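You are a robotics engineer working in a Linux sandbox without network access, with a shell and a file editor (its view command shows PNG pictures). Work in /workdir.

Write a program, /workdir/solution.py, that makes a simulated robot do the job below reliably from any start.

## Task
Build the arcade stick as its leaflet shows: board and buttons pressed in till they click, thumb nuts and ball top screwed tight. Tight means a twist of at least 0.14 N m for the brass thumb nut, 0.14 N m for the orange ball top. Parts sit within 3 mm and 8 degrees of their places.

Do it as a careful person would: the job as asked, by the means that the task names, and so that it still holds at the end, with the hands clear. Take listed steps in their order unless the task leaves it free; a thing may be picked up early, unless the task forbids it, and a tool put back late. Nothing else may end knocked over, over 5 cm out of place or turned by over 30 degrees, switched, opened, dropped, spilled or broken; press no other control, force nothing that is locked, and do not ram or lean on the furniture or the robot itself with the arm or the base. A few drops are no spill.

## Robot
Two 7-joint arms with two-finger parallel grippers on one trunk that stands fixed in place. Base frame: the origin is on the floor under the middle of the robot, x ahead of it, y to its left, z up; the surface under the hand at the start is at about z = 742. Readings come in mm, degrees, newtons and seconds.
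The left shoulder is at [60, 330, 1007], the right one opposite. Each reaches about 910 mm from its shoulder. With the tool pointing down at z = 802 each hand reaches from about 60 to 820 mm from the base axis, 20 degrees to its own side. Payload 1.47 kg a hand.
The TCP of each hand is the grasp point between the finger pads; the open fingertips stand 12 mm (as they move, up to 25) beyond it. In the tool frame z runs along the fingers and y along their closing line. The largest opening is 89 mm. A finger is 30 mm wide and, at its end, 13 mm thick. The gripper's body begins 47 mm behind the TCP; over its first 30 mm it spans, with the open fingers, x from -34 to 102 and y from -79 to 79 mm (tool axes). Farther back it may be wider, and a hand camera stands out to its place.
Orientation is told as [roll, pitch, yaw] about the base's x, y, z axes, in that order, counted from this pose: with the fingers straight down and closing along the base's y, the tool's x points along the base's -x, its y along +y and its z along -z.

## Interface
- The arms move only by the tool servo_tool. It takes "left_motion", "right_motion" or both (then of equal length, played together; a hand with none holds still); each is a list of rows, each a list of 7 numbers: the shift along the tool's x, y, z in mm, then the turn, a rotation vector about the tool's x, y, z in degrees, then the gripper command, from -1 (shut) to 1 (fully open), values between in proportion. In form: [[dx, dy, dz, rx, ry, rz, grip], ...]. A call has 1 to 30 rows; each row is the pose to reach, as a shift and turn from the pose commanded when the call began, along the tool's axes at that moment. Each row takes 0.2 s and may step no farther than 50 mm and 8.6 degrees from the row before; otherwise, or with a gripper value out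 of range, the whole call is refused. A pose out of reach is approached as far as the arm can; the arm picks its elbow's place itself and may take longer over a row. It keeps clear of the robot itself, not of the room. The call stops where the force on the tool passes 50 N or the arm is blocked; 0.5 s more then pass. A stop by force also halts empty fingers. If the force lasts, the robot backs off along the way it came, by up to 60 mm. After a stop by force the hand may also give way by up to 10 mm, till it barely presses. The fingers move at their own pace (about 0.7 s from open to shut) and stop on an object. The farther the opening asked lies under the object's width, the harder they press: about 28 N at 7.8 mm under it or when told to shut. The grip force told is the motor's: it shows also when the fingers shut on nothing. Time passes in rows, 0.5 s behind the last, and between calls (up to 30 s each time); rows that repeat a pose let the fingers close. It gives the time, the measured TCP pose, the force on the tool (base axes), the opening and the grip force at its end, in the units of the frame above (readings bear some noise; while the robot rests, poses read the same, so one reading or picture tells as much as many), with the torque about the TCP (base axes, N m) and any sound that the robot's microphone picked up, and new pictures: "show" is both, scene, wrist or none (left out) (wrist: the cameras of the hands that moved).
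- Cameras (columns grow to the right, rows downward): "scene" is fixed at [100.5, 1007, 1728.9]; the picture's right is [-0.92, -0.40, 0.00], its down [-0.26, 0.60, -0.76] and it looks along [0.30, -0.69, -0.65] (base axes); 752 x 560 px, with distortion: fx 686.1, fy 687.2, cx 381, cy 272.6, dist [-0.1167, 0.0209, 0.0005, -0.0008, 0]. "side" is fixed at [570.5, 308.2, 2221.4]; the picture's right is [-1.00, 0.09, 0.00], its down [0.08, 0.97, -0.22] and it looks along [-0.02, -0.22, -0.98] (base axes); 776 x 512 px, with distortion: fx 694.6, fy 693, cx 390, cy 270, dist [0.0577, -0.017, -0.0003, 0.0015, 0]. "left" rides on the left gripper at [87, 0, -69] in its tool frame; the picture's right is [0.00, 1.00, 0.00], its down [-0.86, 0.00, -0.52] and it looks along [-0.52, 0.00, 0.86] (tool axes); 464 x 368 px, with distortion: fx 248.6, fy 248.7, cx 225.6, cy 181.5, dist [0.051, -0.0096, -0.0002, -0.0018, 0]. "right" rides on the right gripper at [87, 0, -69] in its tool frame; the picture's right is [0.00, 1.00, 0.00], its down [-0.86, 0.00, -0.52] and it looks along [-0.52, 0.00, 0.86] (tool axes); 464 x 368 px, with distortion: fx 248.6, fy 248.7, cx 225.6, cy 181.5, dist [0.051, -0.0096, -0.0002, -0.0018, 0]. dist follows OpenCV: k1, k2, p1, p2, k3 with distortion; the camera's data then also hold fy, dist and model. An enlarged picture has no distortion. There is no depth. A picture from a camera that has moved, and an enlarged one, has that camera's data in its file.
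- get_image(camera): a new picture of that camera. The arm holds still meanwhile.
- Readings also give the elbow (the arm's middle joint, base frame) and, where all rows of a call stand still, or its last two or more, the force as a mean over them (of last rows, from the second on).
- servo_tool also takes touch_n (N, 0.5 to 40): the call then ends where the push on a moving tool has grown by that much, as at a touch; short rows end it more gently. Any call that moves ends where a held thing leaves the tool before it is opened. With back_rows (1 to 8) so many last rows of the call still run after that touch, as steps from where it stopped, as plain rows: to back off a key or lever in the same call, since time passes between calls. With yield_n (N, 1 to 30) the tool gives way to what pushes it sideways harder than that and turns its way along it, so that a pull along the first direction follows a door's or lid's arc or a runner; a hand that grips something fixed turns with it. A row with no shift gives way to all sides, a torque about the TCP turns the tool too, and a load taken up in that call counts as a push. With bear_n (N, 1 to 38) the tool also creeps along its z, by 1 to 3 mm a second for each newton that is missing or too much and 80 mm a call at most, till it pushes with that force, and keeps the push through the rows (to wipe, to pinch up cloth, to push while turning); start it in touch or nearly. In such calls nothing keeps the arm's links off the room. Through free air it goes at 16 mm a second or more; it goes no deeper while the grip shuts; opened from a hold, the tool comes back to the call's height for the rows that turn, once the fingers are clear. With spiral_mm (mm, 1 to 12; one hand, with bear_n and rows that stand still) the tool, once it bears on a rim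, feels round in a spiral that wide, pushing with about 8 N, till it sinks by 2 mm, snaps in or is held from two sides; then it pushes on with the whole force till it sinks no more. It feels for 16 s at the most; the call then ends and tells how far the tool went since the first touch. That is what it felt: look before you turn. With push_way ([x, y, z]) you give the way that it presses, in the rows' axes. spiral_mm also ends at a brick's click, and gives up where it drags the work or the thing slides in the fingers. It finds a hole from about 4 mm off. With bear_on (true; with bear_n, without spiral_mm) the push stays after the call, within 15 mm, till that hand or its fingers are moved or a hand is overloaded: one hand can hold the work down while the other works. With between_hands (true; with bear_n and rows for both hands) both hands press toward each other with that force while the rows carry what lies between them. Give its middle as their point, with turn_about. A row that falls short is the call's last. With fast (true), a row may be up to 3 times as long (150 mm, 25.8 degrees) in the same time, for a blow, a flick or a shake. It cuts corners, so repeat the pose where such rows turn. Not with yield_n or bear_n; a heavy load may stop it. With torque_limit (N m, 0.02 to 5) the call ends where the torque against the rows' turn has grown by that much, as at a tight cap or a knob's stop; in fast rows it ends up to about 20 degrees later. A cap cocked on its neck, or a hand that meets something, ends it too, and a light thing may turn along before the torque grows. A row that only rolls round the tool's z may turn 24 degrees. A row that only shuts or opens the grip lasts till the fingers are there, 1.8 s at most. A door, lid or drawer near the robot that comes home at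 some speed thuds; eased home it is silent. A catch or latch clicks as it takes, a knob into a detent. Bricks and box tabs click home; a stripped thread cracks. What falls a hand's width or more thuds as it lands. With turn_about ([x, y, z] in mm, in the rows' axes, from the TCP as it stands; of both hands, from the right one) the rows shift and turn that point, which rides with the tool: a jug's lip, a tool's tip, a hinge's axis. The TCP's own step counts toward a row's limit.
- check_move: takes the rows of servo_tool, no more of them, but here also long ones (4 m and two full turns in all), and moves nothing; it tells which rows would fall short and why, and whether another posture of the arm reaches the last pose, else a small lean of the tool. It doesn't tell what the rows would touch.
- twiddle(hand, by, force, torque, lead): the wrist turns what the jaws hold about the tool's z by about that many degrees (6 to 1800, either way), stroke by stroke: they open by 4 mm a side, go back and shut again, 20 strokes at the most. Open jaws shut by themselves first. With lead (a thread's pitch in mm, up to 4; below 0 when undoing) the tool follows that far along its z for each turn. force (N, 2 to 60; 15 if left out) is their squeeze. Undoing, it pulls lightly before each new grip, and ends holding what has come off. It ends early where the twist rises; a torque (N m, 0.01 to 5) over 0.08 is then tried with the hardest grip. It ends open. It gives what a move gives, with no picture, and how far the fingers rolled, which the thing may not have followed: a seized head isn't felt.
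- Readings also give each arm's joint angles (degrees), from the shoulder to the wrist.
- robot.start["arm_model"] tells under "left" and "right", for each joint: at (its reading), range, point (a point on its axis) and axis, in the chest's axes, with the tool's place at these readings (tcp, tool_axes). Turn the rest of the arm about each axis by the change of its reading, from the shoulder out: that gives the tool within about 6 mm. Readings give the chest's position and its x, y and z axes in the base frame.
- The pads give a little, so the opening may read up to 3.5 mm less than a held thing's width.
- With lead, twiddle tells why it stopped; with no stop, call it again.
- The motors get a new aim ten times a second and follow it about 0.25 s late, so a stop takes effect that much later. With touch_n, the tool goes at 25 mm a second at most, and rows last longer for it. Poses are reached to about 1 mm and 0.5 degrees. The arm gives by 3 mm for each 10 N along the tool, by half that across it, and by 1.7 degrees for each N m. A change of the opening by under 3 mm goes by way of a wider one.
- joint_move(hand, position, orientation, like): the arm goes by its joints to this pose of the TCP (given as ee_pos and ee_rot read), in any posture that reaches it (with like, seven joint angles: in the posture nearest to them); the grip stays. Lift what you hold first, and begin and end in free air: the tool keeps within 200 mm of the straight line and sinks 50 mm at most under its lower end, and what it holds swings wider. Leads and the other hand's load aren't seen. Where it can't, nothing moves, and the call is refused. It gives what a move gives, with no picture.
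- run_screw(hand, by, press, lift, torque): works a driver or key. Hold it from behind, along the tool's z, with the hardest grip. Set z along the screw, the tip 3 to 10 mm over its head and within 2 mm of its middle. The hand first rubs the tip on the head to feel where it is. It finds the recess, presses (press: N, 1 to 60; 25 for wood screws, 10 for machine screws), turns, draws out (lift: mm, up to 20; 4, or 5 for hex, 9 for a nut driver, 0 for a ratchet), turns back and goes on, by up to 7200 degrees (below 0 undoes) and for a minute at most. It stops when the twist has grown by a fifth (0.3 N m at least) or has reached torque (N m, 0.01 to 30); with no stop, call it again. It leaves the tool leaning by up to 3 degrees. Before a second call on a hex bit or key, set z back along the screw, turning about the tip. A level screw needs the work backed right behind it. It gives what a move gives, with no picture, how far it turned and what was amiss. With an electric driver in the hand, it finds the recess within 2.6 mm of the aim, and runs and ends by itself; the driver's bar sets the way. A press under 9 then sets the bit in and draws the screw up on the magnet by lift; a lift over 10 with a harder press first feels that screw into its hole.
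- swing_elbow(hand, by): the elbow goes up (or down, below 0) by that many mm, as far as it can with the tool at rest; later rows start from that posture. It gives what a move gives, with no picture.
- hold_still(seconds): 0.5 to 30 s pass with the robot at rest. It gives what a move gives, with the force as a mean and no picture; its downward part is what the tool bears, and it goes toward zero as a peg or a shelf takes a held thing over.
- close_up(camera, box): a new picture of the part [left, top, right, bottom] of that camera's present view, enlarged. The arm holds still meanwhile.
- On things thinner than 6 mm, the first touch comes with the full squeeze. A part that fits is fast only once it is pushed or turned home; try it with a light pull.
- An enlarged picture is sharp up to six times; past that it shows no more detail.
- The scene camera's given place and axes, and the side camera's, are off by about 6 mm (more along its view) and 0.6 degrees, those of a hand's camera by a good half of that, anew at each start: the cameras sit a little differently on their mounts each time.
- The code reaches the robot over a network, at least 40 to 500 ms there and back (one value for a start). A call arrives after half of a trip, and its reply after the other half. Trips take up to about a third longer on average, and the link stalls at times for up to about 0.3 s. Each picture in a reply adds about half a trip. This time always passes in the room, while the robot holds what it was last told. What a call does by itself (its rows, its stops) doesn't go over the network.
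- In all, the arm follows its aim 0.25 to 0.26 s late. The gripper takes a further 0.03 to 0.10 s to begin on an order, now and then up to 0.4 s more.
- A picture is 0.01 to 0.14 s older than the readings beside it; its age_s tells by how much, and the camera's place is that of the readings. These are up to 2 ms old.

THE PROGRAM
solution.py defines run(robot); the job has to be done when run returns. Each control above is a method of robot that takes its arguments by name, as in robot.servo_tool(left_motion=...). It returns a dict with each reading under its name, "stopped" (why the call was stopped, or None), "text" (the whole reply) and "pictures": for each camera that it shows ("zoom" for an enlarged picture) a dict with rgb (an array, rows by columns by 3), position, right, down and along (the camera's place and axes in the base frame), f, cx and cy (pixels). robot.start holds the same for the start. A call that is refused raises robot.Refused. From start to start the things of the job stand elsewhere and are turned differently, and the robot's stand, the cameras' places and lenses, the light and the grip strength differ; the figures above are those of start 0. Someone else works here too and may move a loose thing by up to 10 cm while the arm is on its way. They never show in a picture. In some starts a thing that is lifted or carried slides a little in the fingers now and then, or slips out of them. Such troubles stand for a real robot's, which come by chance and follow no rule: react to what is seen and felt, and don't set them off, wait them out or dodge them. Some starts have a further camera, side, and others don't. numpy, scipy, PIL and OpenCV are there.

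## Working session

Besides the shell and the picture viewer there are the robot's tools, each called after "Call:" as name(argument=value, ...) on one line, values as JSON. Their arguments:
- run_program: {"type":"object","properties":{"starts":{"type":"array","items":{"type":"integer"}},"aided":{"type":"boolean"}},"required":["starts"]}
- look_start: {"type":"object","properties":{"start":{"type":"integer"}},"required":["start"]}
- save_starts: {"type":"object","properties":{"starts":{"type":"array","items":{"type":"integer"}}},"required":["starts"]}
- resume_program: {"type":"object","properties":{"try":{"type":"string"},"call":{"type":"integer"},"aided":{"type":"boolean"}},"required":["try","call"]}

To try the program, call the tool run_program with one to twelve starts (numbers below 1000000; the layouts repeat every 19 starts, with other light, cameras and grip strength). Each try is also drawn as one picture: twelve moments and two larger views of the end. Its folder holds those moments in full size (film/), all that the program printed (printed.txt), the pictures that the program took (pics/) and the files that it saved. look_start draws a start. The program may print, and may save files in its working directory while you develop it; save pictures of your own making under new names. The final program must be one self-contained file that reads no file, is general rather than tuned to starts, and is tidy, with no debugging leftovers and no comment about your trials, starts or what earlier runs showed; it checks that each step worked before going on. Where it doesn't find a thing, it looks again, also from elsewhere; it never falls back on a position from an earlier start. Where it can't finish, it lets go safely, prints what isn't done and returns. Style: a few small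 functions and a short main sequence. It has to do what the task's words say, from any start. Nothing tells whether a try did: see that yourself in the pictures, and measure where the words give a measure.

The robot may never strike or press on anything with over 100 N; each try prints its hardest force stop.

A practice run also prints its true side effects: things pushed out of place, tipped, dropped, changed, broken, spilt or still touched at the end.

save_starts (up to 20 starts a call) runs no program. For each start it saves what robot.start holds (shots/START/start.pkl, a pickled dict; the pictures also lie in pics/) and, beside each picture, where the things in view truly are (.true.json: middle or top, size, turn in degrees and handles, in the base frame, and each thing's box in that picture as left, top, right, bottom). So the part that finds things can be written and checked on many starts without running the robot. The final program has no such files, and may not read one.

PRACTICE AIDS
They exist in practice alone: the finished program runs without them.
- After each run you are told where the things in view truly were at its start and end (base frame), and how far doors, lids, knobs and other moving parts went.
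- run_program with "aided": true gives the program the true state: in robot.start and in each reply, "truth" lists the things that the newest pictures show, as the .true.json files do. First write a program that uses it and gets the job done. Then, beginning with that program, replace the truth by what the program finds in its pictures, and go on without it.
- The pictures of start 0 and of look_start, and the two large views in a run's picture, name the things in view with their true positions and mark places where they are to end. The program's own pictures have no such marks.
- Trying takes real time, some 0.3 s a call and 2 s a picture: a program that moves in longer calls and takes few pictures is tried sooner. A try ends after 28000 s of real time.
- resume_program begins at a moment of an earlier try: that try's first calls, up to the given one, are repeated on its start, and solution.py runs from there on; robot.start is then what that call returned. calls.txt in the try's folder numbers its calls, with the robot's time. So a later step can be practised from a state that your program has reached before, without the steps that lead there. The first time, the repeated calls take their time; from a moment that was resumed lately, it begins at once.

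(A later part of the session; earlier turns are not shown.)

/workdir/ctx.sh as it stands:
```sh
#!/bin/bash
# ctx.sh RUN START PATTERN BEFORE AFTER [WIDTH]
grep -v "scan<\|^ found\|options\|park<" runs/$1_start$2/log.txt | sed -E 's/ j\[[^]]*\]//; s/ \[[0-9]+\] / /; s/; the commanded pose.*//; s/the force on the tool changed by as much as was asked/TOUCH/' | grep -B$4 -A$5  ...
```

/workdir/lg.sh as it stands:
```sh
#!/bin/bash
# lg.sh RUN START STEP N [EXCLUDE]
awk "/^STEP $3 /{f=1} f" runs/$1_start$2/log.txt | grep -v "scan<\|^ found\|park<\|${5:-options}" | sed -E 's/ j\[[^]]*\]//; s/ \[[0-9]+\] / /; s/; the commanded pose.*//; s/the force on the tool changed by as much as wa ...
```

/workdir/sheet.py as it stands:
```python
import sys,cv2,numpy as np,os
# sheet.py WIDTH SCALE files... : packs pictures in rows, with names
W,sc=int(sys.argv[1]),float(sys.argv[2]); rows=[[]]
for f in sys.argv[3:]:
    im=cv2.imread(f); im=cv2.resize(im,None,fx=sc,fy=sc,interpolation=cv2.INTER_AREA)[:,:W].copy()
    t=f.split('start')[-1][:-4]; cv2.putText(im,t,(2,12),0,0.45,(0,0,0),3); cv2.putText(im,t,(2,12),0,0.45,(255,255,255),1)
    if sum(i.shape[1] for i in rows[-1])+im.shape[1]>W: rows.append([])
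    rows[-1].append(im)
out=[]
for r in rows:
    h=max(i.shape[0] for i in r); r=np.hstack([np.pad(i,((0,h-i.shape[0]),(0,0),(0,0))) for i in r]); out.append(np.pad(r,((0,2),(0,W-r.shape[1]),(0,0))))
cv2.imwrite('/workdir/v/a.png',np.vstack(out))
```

View /workdir/runs/027_start66/film.png

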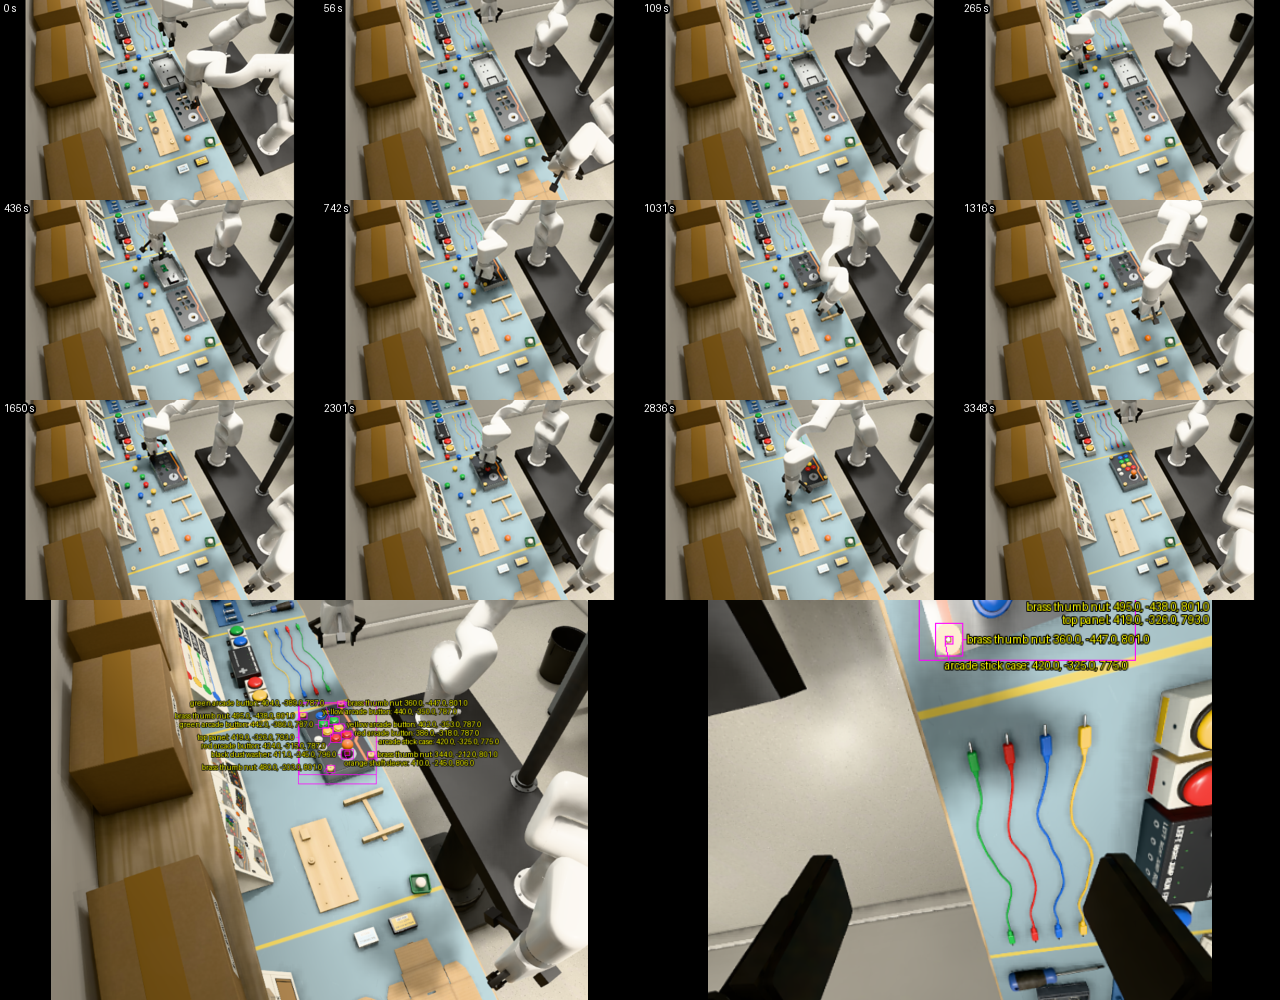

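```bash
cd /workdir && ./lg.sh 027 64 1 60; echo; ./lg.sh 027 63 1 50
```

```text
STEP 1 board [40.   8.  13.5] t272 cpu 62
    t276 r travel [528.9, 131.4, 917.5] [0.2, 0.3, -30.0] F[0.3, 0.1, 0.6] o88.6 
    t288 l travel [535.3, 81.8, 907.5] [0.0, -0.1, 44.9] F[-0.5, 0.4, -0.1] o88.4 
  k011_id_board q 0.71 [566.78, 111.99, 762.0] yaw -89.8 tilt 0.0 moved [-1.22, -0.01, -0.0]
    t295 l travel [529.7, 112.3, 891.8] [0.0, -0.1, -179.4] F[0.1, 0.7, 1.2] o88.4 
    t296 l travel [567.8, 111.9, 824.5] [0.0, -0.1, 180.0] F[-0.2, 0.4, 0.2] o88.4 
    t298 l work_fingers<take<advance [567.9, 111.8, 824.5] [0.0, -0.1, 179.9] F[-0.3, 0.0, 1.4] o76.5 
  k012_take_board q 0.55 [567.1, 112.31, 762.0] yaw -89.9 tilt 0.0 moved [0.33, 0.32, -0.0]
    t300 l settle<take<advance [566.5, 112.1, 798.4] [0.0, -0.1, 179.9] F[0.4, 0.0, -0.3] o76.5 
    t302 l lower<take<advance [566.9, 112.6, 779.0] [0.0, -0.1, 179.9] F[0.1, 0.6, 0.2] o76.5 
    t304 l work_fingers<take<advance [566.7, 111.7, 779.1] [0.0, 0.0, 179.9] F[-0.5, -0.7, -0.3] o62.1 
    t306 l take<advance [566.3, 112.0, 808.9] [0.0, 0.0, 180.0] F[0.2, -1.2, -0.3] o62.1 
  k013_check_grasp_board q 0.55 [566.4, 112.19, 791.8] yaw -90.9 tilt 0.0 moved [-0.3, -0.42, 0.0]
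      free q 0.70 [566.67, 112.03, 792.51] yaw -89.9 tilt 1.9 moved [-0.04, -0.59, 0.71]
    t311 l travel [385.5, -165.7, 792.7] [-1.4, 1.2, -177.3] F[-0.7, 0.7, -0.5] o62.1 
  k014_check_grasp_board q 0.59 [387.58, -165.54, 776.33] yaw -86.4 tilt 0.3 moved [1.39, -0.3, -0.0] in case [41.0, 10.3, 34.3]
      free q 0.83 [386.17, -165.09, 773.85] yaw -87.0 tilt 1.7 moved [-0.02, 0.16, -2.47]
    t313 l settle<insert<advance [385.7, -164.3, 784.8] [-0.8, -0.3, -177.3] F[0.0, -0.5, 0.1] o62.1 
    t314 l settle<insert<advance [385.5, -165.3, 783.7] [-0.8, -0.3, -177.3] F[-0.7, -0.4, 0.3] o62.1 
    t315 l settle<insert<advance [385.1, -165.4, 783.8] [-1.0, -0.8, -177.8] F[-0.3, 0.0, 0.0] o62.1 
    t317 l lower<feel_in [385.0, -165.3, 774.3] [-0.7, -1.0, -177.8] F[0.9, 0.4, -1.8] o62.1 heard: snap | stopped in row 5 (left hand): TOUCH
    t318 l work_fingers<let_go<release<insert [385.1, -165.9, 774.9] [-0.9, -0.8, -177.8] F[-0.2, -0.2, -0.4] o72.0 
    t320 l let_go<release<insert [384.5, -165.6, 800.8] [-0.9, -0.8, -177.8] F[-0.5, -0.6, 0.3] o72.0 
    t324 l travel [352.6, -206.6, 983.8] [-0.2, -0.1, 75.0] F[0.6, 1.3, 0.6] o88.8 
    t326 l travel [351.7, -206.3, 984.6] [0.3, -0.1, 75.1] F[-0.3, -0.5, -0.3] o88.8 
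    t330 l travel [293.1, -145.0, 983.8] [-0.4, -0.2, 15.1] F[-0.2, 0.4, 0.0] o88.8 
  k015_id_case q 0.59 [374.98, -125.58, 742.0] yaw -87.3 tilt 0.0 moved [-0.32, -0.47, -0.0]
    t334 l travel [347.1, -184.7, 902.8] [0.3, 0.1, 30.0] F[0.3, -0.3, 0.1] o88.8 
    t338 l travel [382.0, -208.5, 902.0] [0.1, 0.0, 89.6] F[-0.4, -0.5, 0.2] o88.8 
  k016_id_board q 0.69 [384.9, -165.15, 757.58] yaw -87.9 tilt 178.6 moved [-0.35, -0.48, 0.58] in case [40.0, 8.1, 15.6]
    t346 l travel [379.4, -165.5, 817.0] [0.1, -20.3, 2.3] F[-1.5, -0.7, -0.3] o88.8 
    t347 l work_fingers<take<advance [379.4, -165.6, 817.2] [0.0, -20.3, 2.2] F[0.9, -0.3, -0.2] o76.0 
  k017_take_board q 0.59 [384.24, -164.88, 757.58] yaw -88.7 tilt 178.6 moved [-0.66, 0.27, -0.0] in case [39.7, 7.4, 15.6]
    t350 l settle<take<advance [378.5, -165.0, 790.9] [0.2, -19.8, 2.2] F[-0.7, -0.4, 0.2] o76.0 
    t352 l lower<take<advance [379.0, -165.6, 772.2] [0.2, -19.8, 2.2] F[-0.6, 0.3, 0.2] o76.0 
    t354 l work_fingers<take<advance [379.3, -165.6, 773.8] [0.0, -19.8, 2.3] F[-0.5, 1.1, 2.7] o61.8 heard: pop
    t356 l take<advance [378.7, -165.8, 801.9] [0.0, -19.8, 2.3] F[0.6, 0.1, 0.1] o61.8 
  k018_check_grasp_board q 0.66 [383.13, -164.76, 785.68] yaw -88.5 tilt 178.6 moved [-0.51, 0.32, 0.0] in case [39.5, 6.3, 43.7]
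      free q 0.90 [381.39, -165.22, 786.78] yaw -87.6 tilt 179.0 moved [-2.25, -0.13, 1.11]
    t362 l travel [534.5, 34.0, 833.1] [-0.5, 65.1, 44.7] F[0.2, -0.7, -0.3] o61.8 
    t363 l travel [535.6, 33.7, 812.7] [1.0, 64.8, 45.5] F[0.4, 0.3, 0.1] o61.8 
    t367 l lower<set_down<advance [535.4, 33.7, 768.8] [0.8, 64.9, 45.4] F[-0.3, -0.7, 1.1] o61.8 stopped in row 16 (left hand): TOUCH
    t368 l work_fingers<let_go<release<set_do [535.4, 33.7, 768.7] [0.9, 64.9, 45.4] F[0.2, 0.2, 1.1] o72.0 
    t370 l let_go<release<set_down [535.3, 34.2, 793.7] [0.9, 64.9, 45.4] F[0.2, -0.1, -1.2] o72.0 
    t374 l travel [497.0, -16.3, 903.4] [-0.1, -0.1, 59.9] F[0.4, 1.4, -0.2] o89.0 
    t378 l travel [539.8, -18.9, 903.4] [0.0, 0.1, 120.1] F[-0.3, 0.3, -0.8] o89.0 
  k019_id_board q 0.87 [523.57, 22.31, 761.75] yaw -45.2 tilt 90.2 moved [-0.01, -0.96, -1.11]
    t384 l travel [528.6, 27.9, 856.9] [-0.2, -20.3, -135.2] F[-0.4, -0.6, 0.3] o89.0 
    t385 l travel [528.6, 25.7, 823.0] [0.3, -20.0, -135.3] F[0.1, 0.2, -0.7] o89.0 
    t386 l work_fingers<take<advance [528.6, 25.7, 822.9] [0.3, -20.0, -135.3] F[0.0, -0.2, 0.7] o76.1 
  k020_take_board q 0.69 [524.4, 22.93, 761.75] yaw -45.3 tilt 90.2 moved [0.83, 0.63, -0.0]
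    t389 l settle<take<advance [529.5, 28.2, 795.1] [0.0, -19.6, -135.3] F[-0.2, -0.6, 0.5] o76.1 
    t391 l lower<take<advance [529.5, 28.0, 777.8] [0.0, -19.6, -135.3] F[0.2, 0.0, -0.6] o76.1 
    t392 l work_fingers<take<advance [529.9, 28.0, 778.1] [-0.1, -19.7, -135.2] F[0.5, 1.1, 2.1] o62.1 
    t394 l take<advance [529.9, 27.7, 807.6] [-0.2, -19.7, -135.2] F[-0.4, -0.1, 0.2] o62.1 
  k021_check_grasp_board q 0.63 [524.43, 22.81, 791.25] yaw -45.1 tilt 90.2 moved [0.06, 0.15, -0.0]
      free q 0.69 [522.67, 20.5, 789.55] yaw -45.3 tilt 88.4 moved [-1.7, -2.15, -1.7]
    t401 l travel [529.5, 186.7, 891.7] [2.6, 60.5, 114.1] F[-0.1, -1.0, -1.5] o62.1 
    t404 l travel [715.2, 195.0, 809.3] [0.6, 64.9, 105.4] F[0.1, 0.1, -0.5] o62.1 
    t408 l lower<set_down<advance [715.8, 194.0, 766.0] [0.2, 64.5, 105.0] F[-0.2, -0.6, 1.7] o62.1 

STEP 1 board [40.   8.  13.5] t303 cpu 60
    t317 l travel [581.4, 82.2, 916.3] [0.1, 0.0, 45.1] F[-0.8, 0.2, 0.5] o88.7 
    t322 l travel [626.2, 68.4, 915.9] [0.1, 0.0, 104.8] F[-0.1, 0.0, 0.9] o88.7 
  k011_id_board q 0.65 [616.73, 112.23, 762.0] yaw -90.1 tilt 0.0 moved [0.73, 0.23, -0.0]
    t330 l travel [617.1, 111.7, 858.3] [0.0, 0.2, 179.9] F[0.1, -0.6, -0.1] o88.7 
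    t331 l travel [616.5, 112.0, 825.2] [0.0, 0.2, 179.9] F[0.7, 1.2, 0.6] o88.7 
    t332 l work_fingers<take<advance [616.6, 111.9, 825.3] [0.0, 0.2, 179.9] F[-0.2, 0.3, 0.2] o76.0 
  k012_take_board q 0.59 [616.99, 112.14, 762.0] yaw -90.0 tilt 0.0 moved [0.26, -0.09, -0.0]
    t335 l settle<take<advance [616.0, 112.2, 797.9] [-0.2, -0.2, 179.9] F[-1.1, -0.4, -0.3] o76.0 
    t338 l lower<take<advance [616.7, 111.9, 778.8] [-0.2, -0.2, 179.9] F[0.5, 0.5, 0.0] o76.0 
    t339 l work_fingers<take<advance [616.9, 112.2, 779.1] [0.2, -0.4, 179.9] F[-0.2, 0.0, -0.1] o62.2 
    t342 l take<advance [616.7, 111.9, 808.7] [0.2, -0.3, 179.9] F[0.5, -0.6, -0.4] o62.2 
  k013_check_grasp_board q 0.56 [616.83, 111.66, 791.6] yaw -89.6 tilt 0.1 moved [0.02, -0.18, 0.0]
      free q 0.76 [616.93, 111.73, 792.08] yaw -90.0 tilt 1.1 moved [0.11, -0.1, 0.48]
    t348 l travel [431.1, -173.5, 792.4] [0.2, -0.1, 177.0] F[-0.3, -0.1, -0.7] o62.2 
  k014_check_grasp_board q 0.58 [431.2, -173.73, 775.3] yaw -92.6 tilt 0.3 moved [-0.08, 0.02, 0.0] in case [39.8, 9.1, 33.3]
      free q 0.79 [431.4, -173.89, 775.78] yaw -92.6 tilt 0.7 moved [0.12, -0.14, 0.48]
    t350 l settle<insert<advance [430.2, -174.0, 782.8] [0.1, -0.6, 177.0] F[0.2, 0.2, -0.2] o62.2 
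    t352 l lower<feel_in [430.2, -173.8, 772.1] [0.5, -0.6, 177.0] F[-1.1, 3.6, -0.5] o62.2 heard: snap | stopped in row 6 (left hand): TOUCH
    t353 l work_fingers<let_go<release<insert [430.3, -174.3, 772.6] [0.0, -0.4, 177.0] F[0.3, 0.0, 0.7] o72.8 
    t355 l let_go<release<insert [430.4, -173.9, 797.8] [0.0, -0.4, 177.0] F[-0.3, 0.1, -0.4] o72.8 
    t360 l travel [369.2, -189.9, 981.8] [-0.2, 0.1, 59.7] F[-0.2, -0.5, 0.4] o88.9 
    t362 l travel [361.6, -192.9, 992.9] [0.3, 0.0, 44.8] F[0.0, -0.3, 0.3] o88.9 
    t374 r travel [348.5, -88.1, 993.6] [0.1, 0.1, -30.1] F[0.4, -0.3, -0.3] o88.5 
  k015_id_case q 0.61 [424.08, -133.75, 742.0] yaw -92.7 tilt 0.0 moved [0.08, -0.17, -0.0]
    t380 r travel [408.6, -133.1, 913.5] [0.0, -0.1, -60.0] F[0.2, 0.7, 0.0] o88.5 
    t385 r travel [455.8, -134.3, 912.2] [0.0, -0.2, -119.9] F[-0.8, -0.6, -0.3] o88.5 
  k016_id_board q 0.71 [431.48, -175.87, 752.7] yaw -92.9 tilt 178.2 moved [1.34, -1.96, -4.3] in case [41.7, 9.4, 10.7]
    t405 r travel [428.9, -176.0, 814.2] [-0.4, -20.0, 177.4] F[0.2, -0.1, -0.3] o88.5 
    t406 r work_fingers<take<advance [428.8, -175.9, 814.3] [-0.4, -19.9, 177.4] F[-0.1, 0.8, 0.3] o76.2 
  k017_take_board q 0.61 [426.58, -174.4, 752.7] yaw -92.9 tilt 178.2 moved [-4.9, 1.47, 0.0] in case [40.5, 4.4, 10.7]
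    t408 r settle<take<advance [424.5, -173.9, 789.3] [0.1, -20.1, 176.7] F[0.9, 0.9, 0.1] o76.2 
    t411 r lower<take<advance [424.6, -173.7, 769.8] [0.0, -20.1, 176.7] F[0.8, -0.1, 0.3] o76.2 stopped in row 8 (right hand): TOUCH
    t412 r take<advance [424.4, -173.8, 771.3] [0.1, -20.1, 176.7] F[-0.4, 0.6, 0.1] o76.2 
    t414 r work_fingers<take<advance [425.6, -173.8, 773.7] [0.0, -20.0, 176.8] F[-0.3, -0.1, 4.9] o61.9 heard: pop
    t416 r take<advance [424.7, -173.8, 801.2] [-0.1, -20.2, 176.8] F[0.3, 0.4, -0.2] o61.9 
  k018_check_grasp_board q 0.39 [426.05, -173.18, 780.2] yaw -93.7 tilt 178.4 moved [0.45, 1.18, -0.0] in case [39.3, 3.8, 38.2]
      free q 0.73 [428.96, -173.54, 782.21] yaw -94.1 tilt 176.4 moved [3.35, 0.82, 2.01]
    t423 r travel [564.8, -256.5, 892.9] [0.0, 65.3, 105.0] F[0.2, -0.2, 0.4] o61.9 
    t426 r travel [632.3, -257.3, 809.3] [-0.3, 64.7, 104.6] F[0.7, -0.2, 0.4] o61.9 
    t429 r lower<set_down<advance [633.0, -257.2, 776.8] [0.0, 64.6, 104.8] F[0.2, 1.2, 1.7] o61.9 stopped in row 14 (right hand): TOUCH
    t431 r work_fingers<let_go<release<set_do [632.6, -257.9, 777.1] [0.1, 64.5, 104.9] F[-0.5, 0.8, 1.1] o71.8 
    t432 r let_go<release<set_down [632.6, -258.1, 801.5] [-0.1, 64.6, 104.8] F[0.0, 0.4, -0.8] o71.8 
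    t438 r travel [529.5, -241.7, 917.0] [0.6, 21.5, -154.7] F[1.0, -0.9, 0.6] o88.7 
    t441 r travel [653.5, -236.0, 930.7] [-0.1, 0.2, -105.0] F[0.6, -0.3, 0.4] o88.7 
    t446 r travel [608.7, -246.1, 929.0] [-0.1, 0.2, -44.9] F[-0.1, 0.0, 0.0] o88.7 
  k019_id_board q 0.66 [636.34, -270.37, 763.53] yaw 14.3 tilt 83.0 moved [-2.04, 5.37, -15.77]
    t454 r travel [529.6, -265.2, 906.1] [-0.4, -12.7, -177.8] F[-0.6, 0.0, -0.1] o88.7 
    t458 r travel [638.2, -276.6, 824.6] [-0.2, -19.7, 104.5] F[-0.2, 0.2, -0.1] o88.7 
    t459 r work_fingers<take<advance [638.2, -276.6, 824.8] [-0.2, -19.7, 104.5] F[-1.3, 0.3, -0.4] o75.7 
```

```bash
cd /workdir && for s in 60 63 64 68; do grep -H "_id_board" runs/027_start$s/log.txt | sed 's/runs.027_start//; s/.log.txt//' | cut -c1-140; done; python3 sheet.py 1860 0.5 runs/027_start64/k0*_id_board.jpg runs/027_start63/k0*_id_board.jpg
```

```text
60:  k011_id_board q 0.65 [566.86, 161.92, 762.0] yaw -89.9 tilt 0.0 moved [-1.14, -0.08, 0.0]
60:  k016_id_board q 0.70 [383.56, -161.17, 757.11] yaw -91.5 tilt 179.3 moved [0.67, 0.23, 0.11] in case [39.8, 8.5, 15.1]
60:  k019_id_board q 0.27 [517.34, -140.82, 751.59] yaw -93.8 tilt 178.5 moved [-3.68, 14.57, -27.88]
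60:  k021_id_board q 0.00 [497.35, -144.03, 777.8] yaw 173.2 tilt 109.3 moved [-23.68, 11.35, -1.67]
60:  k022_id_board q 0.67 [519.07, -115.72, 751.08] yaw 86.5 tilt 179.8 moved [-0.93, 0.28, -0.02]
60:  k025_id_board q 0.70 [532.98, -147.54, 742.0] yaw 165.0 tilt 0.0 moved [-5.73, -22.89, -41.03]
60:  k030_id_board q 0.56 [387.71, -160.16, 760.57] yaw -91.1 tilt 178.7 moved [4.63, 1.22, 3.57] in case [38.7, 12.9, 18.6]
60:  k033_id_board q 0.63 [531.86, -179.3, 751.28] yaw 72.1 tilt 179.4 moved [-9.78, -35.39, -35.5]
60:  k034_id_board q 0.70 [531.67, -179.46, 751.32] yaw -107.9 tilt 179.7 moved [-0.19, -0.16, 0.04]
60:  k037_id_board q 0.72 [546.79, -70.39, 751.45] yaw 77.5 tilt 179.7 moved [8.76, 34.69, -25.18]
60:  k040_id_board q 0.71 [511.84, -71.91, 751.65] yaw 108.6 tilt 179.5 moved [-9.65, 32.76, -23.08]
60:  k043_id_board q 0.51 [533.65, -69.25, 750.77] yaw 101.8 tilt 178.7 moved [-8.17, 34.9, -23.66]
60:  k044_id_board q 0.72 [533.44, -68.88, 750.92] yaw 101.9 tilt 179.5 moved [-0.21, 0.37, 0.15]
60:  k047_id_board q 0.53 [547.32, -171.99, 749.64] yaw -73.2 tilt 178.9 moved [8.74, -35.1, -31.15]
60:  k048_id_board q 0.66 [546.87, -171.59, 750.66] yaw 106.7 tilt 179.6 moved [-0.46, 0.4, 1.03]
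60:  k051_id_board q 0.62 [531.98, -92.52, 751.41] yaw 101.8 tilt 179.1 moved [-7.05, 33.19, -22.5]
60:  k052_id_board q 0.64 [532.15, -92.46, 750.2] yaw -78.2 tilt 178.3 moved [0.17, 0.06, -1.21]
60:  k055_id_board q 0.66 [535.96, -87.25, 760.53] yaw 164.2 tilt 93.5 moved [-2.59, -2.32, -5.17]
60:  k057_id_board q 0.65 [536.09, -87.22, 760.73] yaw 164.2 tilt 93.6 moved [-2.47, -2.29, -4.97]
60:  k060_id_board q 0.54 [780.29, -239.57, 742.0] yaw 104.9 tilt 0.0 moved [-2.52, -1.02, -22.81]
60:  k061_id_board q 0.62 [780.39, -239.4, 742.0] yaw 105.1 tilt 0.0 moved [0.1, 0.17, 0.0]
60:  k064_id_board q 0.69 [741.64, -238.55, 742.0] yaw 120.1 tilt 0.0 moved [-0.38, -0.24, -0.5]
60:  k069_id_board q 0.53 [382.32, -161.42, 754.91] yaw -91.3 tilt 0.0 moved [-0.43, -0.05, -2.09] in case [39.8, 7.9, 12.9]
63:  k011_id_board q 0.65 [616.73, 112.23, 762.0] yaw -90.1 tilt 0.0 moved [0.73, 0.23, -0.0]
63:  k016_id_board q 0.71 [431.48, -175.87, 752.7] yaw -92.9 tilt 178.2 moved [1.34, -1.96, -4.3] in case [41.7, 9.4, 10.7]
63:  k019_id_board q 0.66 [636.34, -270.37, 763.53] yaw 14.3 tilt 83.0 moved [-2.04, 5.37, -15.77]
63:  k022_id_board q 0.69 [636.5, -271.94, 761.67] yaw 14.7 tilt 93.9 moved [0.16, -1.56, -1.86]
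63:  k025_id_board q 0.80 [636.64, -272.12, 760.72] yaw -165.2 tilt 93.2 moved [0.13, -0.19, -0.95]
63:  k028_id_board q 0.60 [657.56, -261.64, 742.0] yaw 135.2 tilt 0.0 moved [-1.92, -2.46, -29.75]
63:  k029_id_board q 0.56 [657.47, -261.92, 742.0] yaw 135.3 tilt 0.0 moved [-0.08, -0.28, 0.0]
63:  k034_id_board q 0.70 [430.16, -173.97, 757.33] yaw -92.5 tilt 178.8 moved [-0.03, 0.11, 0.33] in case [39.9, 7.9, 15.3]
63:  k037_id_board q 0.82 [817.22, 306.68, 761.22] yaw 45.0 tilt 90.2 moved [1.39, 0.65, -1.44]
63:  k040_id_board q 0.81 [822.29, 300.61, 742.0] yaw -74.9 tilt 0.0 moved [2.53, 0.58, -15.97]
63:  k043_id_board q 0.75 [819.85, 301.36, 742.0] yaw -104.7 tilt 0.0 moved [0.0, 0.22, -0.1]
63:  k046_id_board q 0.67 [660.03, -39.36, 742.0] yaw -150.2 tilt 0.0 moved [0.09, 0.13, -1.01]
63:  k051_id_board q 0.72 [430.17, -174.24, 755.67] yaw -92.9 tilt 0.0 moved [-0.12, -0.13, -1.33] in case [40.2, 8.0, 13.7]
64:  k011_id_board q 0.71 [566.78, 111.99, 762.0] yaw -89.8 tilt 0.0 moved [-1.22, -0.01, -0.0]
64:  k016_id_board q 0.69 [384.9, -165.15, 757.58] yaw -87.9 tilt 178.6 moved [-0.35, -0.48, 0.58] in case [40.0, 8.1, 15.6]
64:  k019_id_board q 0.87 [523.57, 22.31, 761.75] yaw -45.2 tilt 90.2 moved [-0.01, -0.96, -1.11]
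64:  k023_id_board q 0.60 [718.94, 179.27, 742.0] yaw -165.1 tilt 0.0 moved [-1.26, 0.64, -15.03]
64:  k024_id_board q 0.78 [719.54, 179.18, 742.0] yaw -165.1 tilt 0.0 moved [0.59, -0.08, -0.0]
64:  k027_id_board q 0.74 [520.02, 18.89, 742.0] yaw -90.1 tilt 0.0 moved [-0.07, -0.41, -0.55]
64:  k032_id_board q 0.72 [384.71, -165.25, 754.7] yaw -87.4 tilt 0.0 moved [-0.13, -0.09, -2.3] in case [40.2, 8.0, 12.7]
68:  k011_id_board q 0.67 [516.87, -37.93, 762.0] yaw -89.8 tilt 0.0 moved [0.87, 0.07, 0.0]
68:  k016_id_board q 0.74 [325.76, -324.04, 757.9] yaw -92.9 tilt 179.7 moved [-0.55, 0.04, 0.9] in case [40.1, 7.8, 15.9]
68:  k019_id_board q 0.87 [448.76, -110.68, 751.47] yaw 131.8 tilt 179.2 moved [-28.64, 26.83, -22.26]
68:  k022_id_board q 0.93 [577.62, 355.51, 761.19] yaw 150.7 tilt 94.1 moved [0.29, -0.67, -0.48]
68:  k025_id_board q 0.80 [577.96, 361.24, 742.0] yaw 44.8 tilt 0.0 moved [-1.4, 1.21, -15.84]
68:  k030_id_board q 0.74 [324.82, -324.39, 756.69] yaw -92.3 tilt 0.0 moved [-1.18, -0.44, -0.31] in case [40.7, 7.8, 14.7]
```

View /workdir/v/a.png

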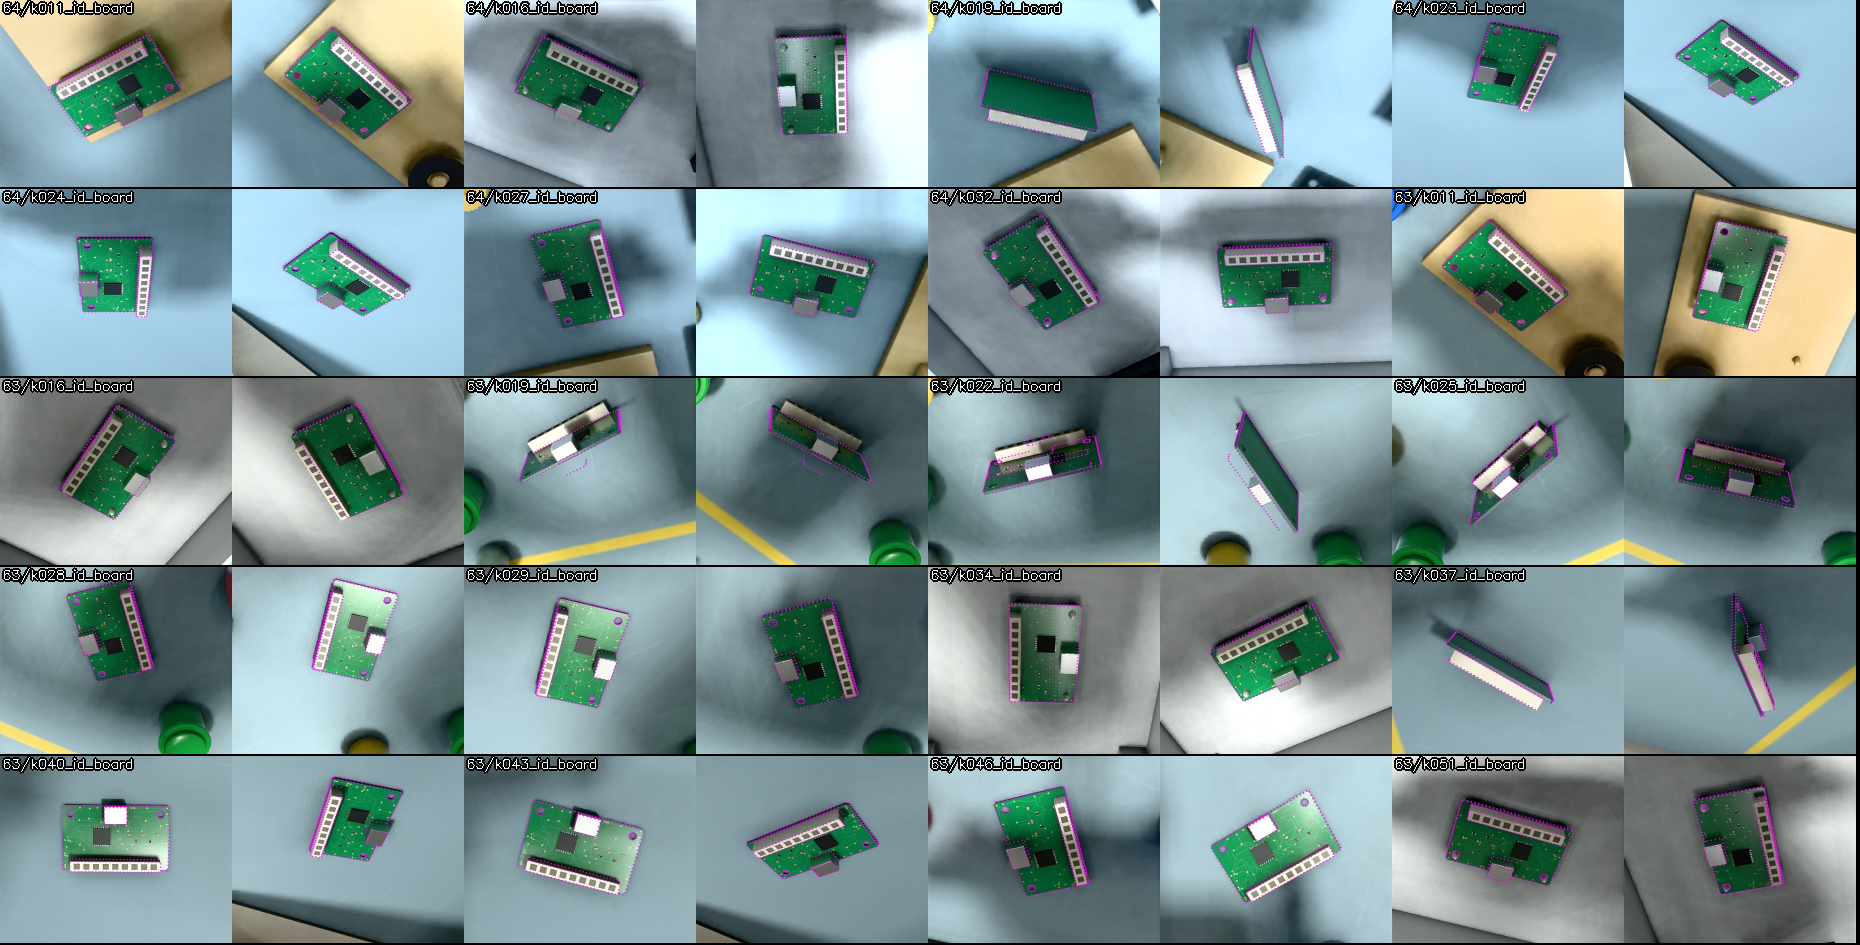

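```bash
cd /workdir && grep -h -o "[lr] [a-z_<]* .*heard: [^|]*" runs/02[1-7]_start*/log.txt runs/019_start*/log.txt | sed -E 's/^[lr] ([a-z_]*<?[a-z_]*).*heard: /\1 /' | sort | uniq -c | sort -rn; cat t15.py; cat offl.py; ./ctx.sh 027 57 "no hand can get" 22 2 230
```

```text
    221 lower<press snap 
    125 lower<touch snap 
     41 work_fingers<insert thud
     29 lower<feel_in snap 
     10 travel<go_to_best thud 
      4 work_fingers<take pop
      3 lower<feel_in snap
      2 work_fingers<insert thud 
      1 work_fingers<let_go snap
      1 park<use thud
      1 bear<feel_in snap 
exec(open('offl.py').read())
from multiprocessing import Pool
def go(f):
    K=load(f); t=time.process_time(); p,q=identify(K['views'],K['part'],K['guess'],K['floor']); 
    return f,K['q'],q,K['pose'],p,time.process_time()-t,K['part'].name
fs=sorted(sum((glob.glob(g) for g in sys.argv[1:]),[]))
R=Pool(2).map(go,fs)
same=[r for r in R if norm((r[3]-r[4])[:3,3])<0.5 and r[1]>0.5]
for n in {r[6] for r in same}: print(n,'same',sum(r[6]==n for r in same),np.percentile([(r[1],r[2]) for r in same if r[6]==n],[0,10,50,100],axis=0).T.tolist().__repr__()[:0],np.round(np.percentile([(r[1],r[2]) for r in same if r[6]==n],[0,10,50,100],axis=0).T,2).tolist())
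low=[r for r in R if r[2]<0.4 and r[1]<0.5]; print('low',len(low),'max cpu',max(r[5] for r in R))
for r in R:
    if not any(r is s for s in same+low): print(r[0][5:-4],f'{r[1]:.2f}->{r[2]:.2f}',P(r[3]),'->',P(r[4]),f'{r[5]:.0f}s')
import os,glob,types,pickle,time,json,sys
for f in sorted(glob.glob('/workdir/src/*.py')): exec(compile(open(f).read(),f,'exec'))
np.set_printoptions(suppress=True,linewidth=180,precision=2)
PARTS={p.name:p for p,_ in STEPS}; PARTS['case']=CASE
def P(pose): return f'{pose[:3,3].round(1).tolist()} yaw {yaw_of(pose):.1f} tilt {tilt_of(pose):.1f}'
def unpack(d,mounts=None):
    v=View.__new__(View); v.rgb=cv2.imdecode(d['rgb'],1); v.f,v.centre,v.tool,v.opening=d['f'],d['centre'],d['tool'],d['opening']
    v.arm=types.SimpleNamespace(name=d['arm'],mount=mounts[d['arm']] if mounts else d['mount'],gains=np.float32(d["gains"]/min(d["gains"]))); return v
def load(f):
    K=pickle.load(open(f,'rb')); K['views']=[unpack(d) for d in K['views']]; K['part']=PARTS[K['part']]; return K
def survey(f):
    K=pickle.load(open(f.replace('0.pkl','1.pkl'),'rb')); K['views']=[unpack(d,K['mounts']) for d in pickle.load(open(f,'rb'))['views']]; return K
def draw(v,E=None):
    im=v.rgb.copy()
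    if E is not None:
      for u,w in v.project(E[:,:3]):
        if abs(u)<3000 and abs(w)<3000: cv2.circle(im,(int(u*16),int(w*16)),12,(255,0,255),-1,cv2.LINE_AA,4)
    return im[...,::-1]
def show(views,part,pose,floor=0): return np.hstack([draw(v,placed(pose,v.outline(part.shape,pose,floor))) for v in views])
def truth(start):
    seen={}
    for f in glob.glob(f'/workdir/shots/{start%19}/pics/*.true.json'):
        for t in json.load(open(f))['things']: seen[(t['name'],tuple(t['centre']))]=t
    out={}
    for k,t in sorted(seen.items()): out.setdefault(t['name'],[]).append(upright([*t['centre'][:2],t['foot_top_z'][0]],t['yaw']))
    return out
NAMES={'thumb nut':'brass thumb nut','red button':'red arcade button','yellow button':'yellow arcade button','green button':'green arcade button','sleeve':'orange shaft sleeve','dust washer':'black dust washer','board':'green encoder board','lever unit':'lever unit','top panel':'top panel','case':'arcade stick case'}
    check left_ left hand would fall short: row 19, 20 (row 19: the arm is stretched; short by 9.0 mm and 2.0 degrees; another posture of the arm reaches the last pose)
    t950 l travel<go_to_best [680.2, 325.0, 852.2] [-0.3, -0.2, -164.8] F[-0.9, -0.9, 0.0] o88.9 
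    t952 l travel<go_to_best [680.2, 326.8, 814.6] [0.0, 0.4, -165.3] F[0.2, -0.4, -0.9] o88.9 
    t953 l work_fingers<take<advance<mount [680.2, 326.9, 814.8] [0.0, 0.4, -165.3] F[0.0, -0.1, -0.7] o35.5 
  k041_take_thumb q 0.96 [670.89, 324.49, 742.0] yaw -0.0 tilt 0.0 moved [-0.14, 0.02, 0.0]
    t956 l settle<take<advance [679.6, 327.5, 783.5] [0.1, -0.1, -165.0] F[-0.5, -0.5, -0.3] o35.5 
    t957 l settle<take<advance [679.4, 327.8, 784.8] [0.1, -0.1, -165.0] F[-0.2, 0.6, -0.3] o35.5 
    t958 l settle<take<advance [677.7, 326.8, 784.5] [0.1, -0.1, -165.0] F[0.0, 0.2, -0.1] o35.5 
    t960 l lower<take<advance [678.4, 326.6, 770.3] [0.1, -0.1, -165.0] F[0.8, 0.9, 0.4] o35.5 
    t961 l work_fingers<take<advance<mount [678.2, 325.9, 770.3] [-0.2, 0.1, -164.9] F[0.3, -0.6, -1.1] o21.2 
    t963 l take<advance<mount [677.7, 326.0, 801.9] [-0.1, 0.1, -164.9] F[0.8, 0.5, 0.2] o21.2 
  k042_check_grasp_thumb q 0.94 [670.65, 324.15, 773.6] yaw -165.0 tilt 0.1 moved [0.25, -0.39, -0.0]
      free q 1.00 [670.27, 324.05, 773.25] yaw -165.0 tilt 0.3 moved [-0.13, -0.5, -0.35]
    check left_ left hand would fall short: row 5, 6 (row 5: the arm is stretched; short by 7.0 mm and 2.0 degrees; another posture of the arm reaches the last pose)
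    check left_ left hand would fall short: row 5, 6, 8, 9, 10, 11, 12, 13 (row 5: the arm is stretched; short by 8.0 mm and 1.0 degrees; another posture of the arm reaches the last pose)
    check left_ left hand would fall short: row 5, 6, 8, 9, 10, 11, 12, 13 (row 5: the arm is stretched; short by 10.0 mm and 1.0 degrees; another posture of the arm reaches the last pose)
    check left_ left hand would fall short: row 5, 6 (row 5: the arm is stretched; short by 6.0 mm and 1.0 degrees; another posture of the arm reaches the last pose)
    check left_ left hand would fall short: row 5, 6, 7, 8, 9, 10, 11, 12, 13, 14 (row 5: the arm is stretched; short by 12.0 mm and 1.0 degrees; another posture of the arm reaches the last pose)
    check left_ left hand would fall short: row 5, 6, 8, 9, 10, 11, 12, 13, 14 (row 5: the arm is stretched; short by 11.0 mm and 2.0 degrees; another posture of the arm reaches the last pose)
    check left_ left hand would fall short: row 5, 6 (row 5: the arm is stretched; short by 6.0 mm and 1.0 degrees; another posture of the arm reaches the last pose)
    check left_ left hand would fall short: row 5, 6, 8, 9, 10, 11, 12, 13 (row 5: the arm is stretched; short by 10.0 mm and 2.0 degrees; another posture of the arm reaches the last pose)
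    check left_ left hand would fall short: row 5, 6, 8, 9, 10, 11, 12, 13 (row 5: the arm is stretched; short by 6.0 mm and 1.0 degrees; another posture of the arm reaches the last pose)
SETBACK no hand can get there
    t978 l travel<go_to_best [520.3, -25.5, 852.0] [-0.1, -0.1, 60.3] F[0.2, 0.4, 0.7] o21.2 
    t980 l travel<go_to_best [515.3, -26.2, 814.3] [0.0, -0.1, 59.8] F[0.4, -0.5, -0.2] o21.2 
```

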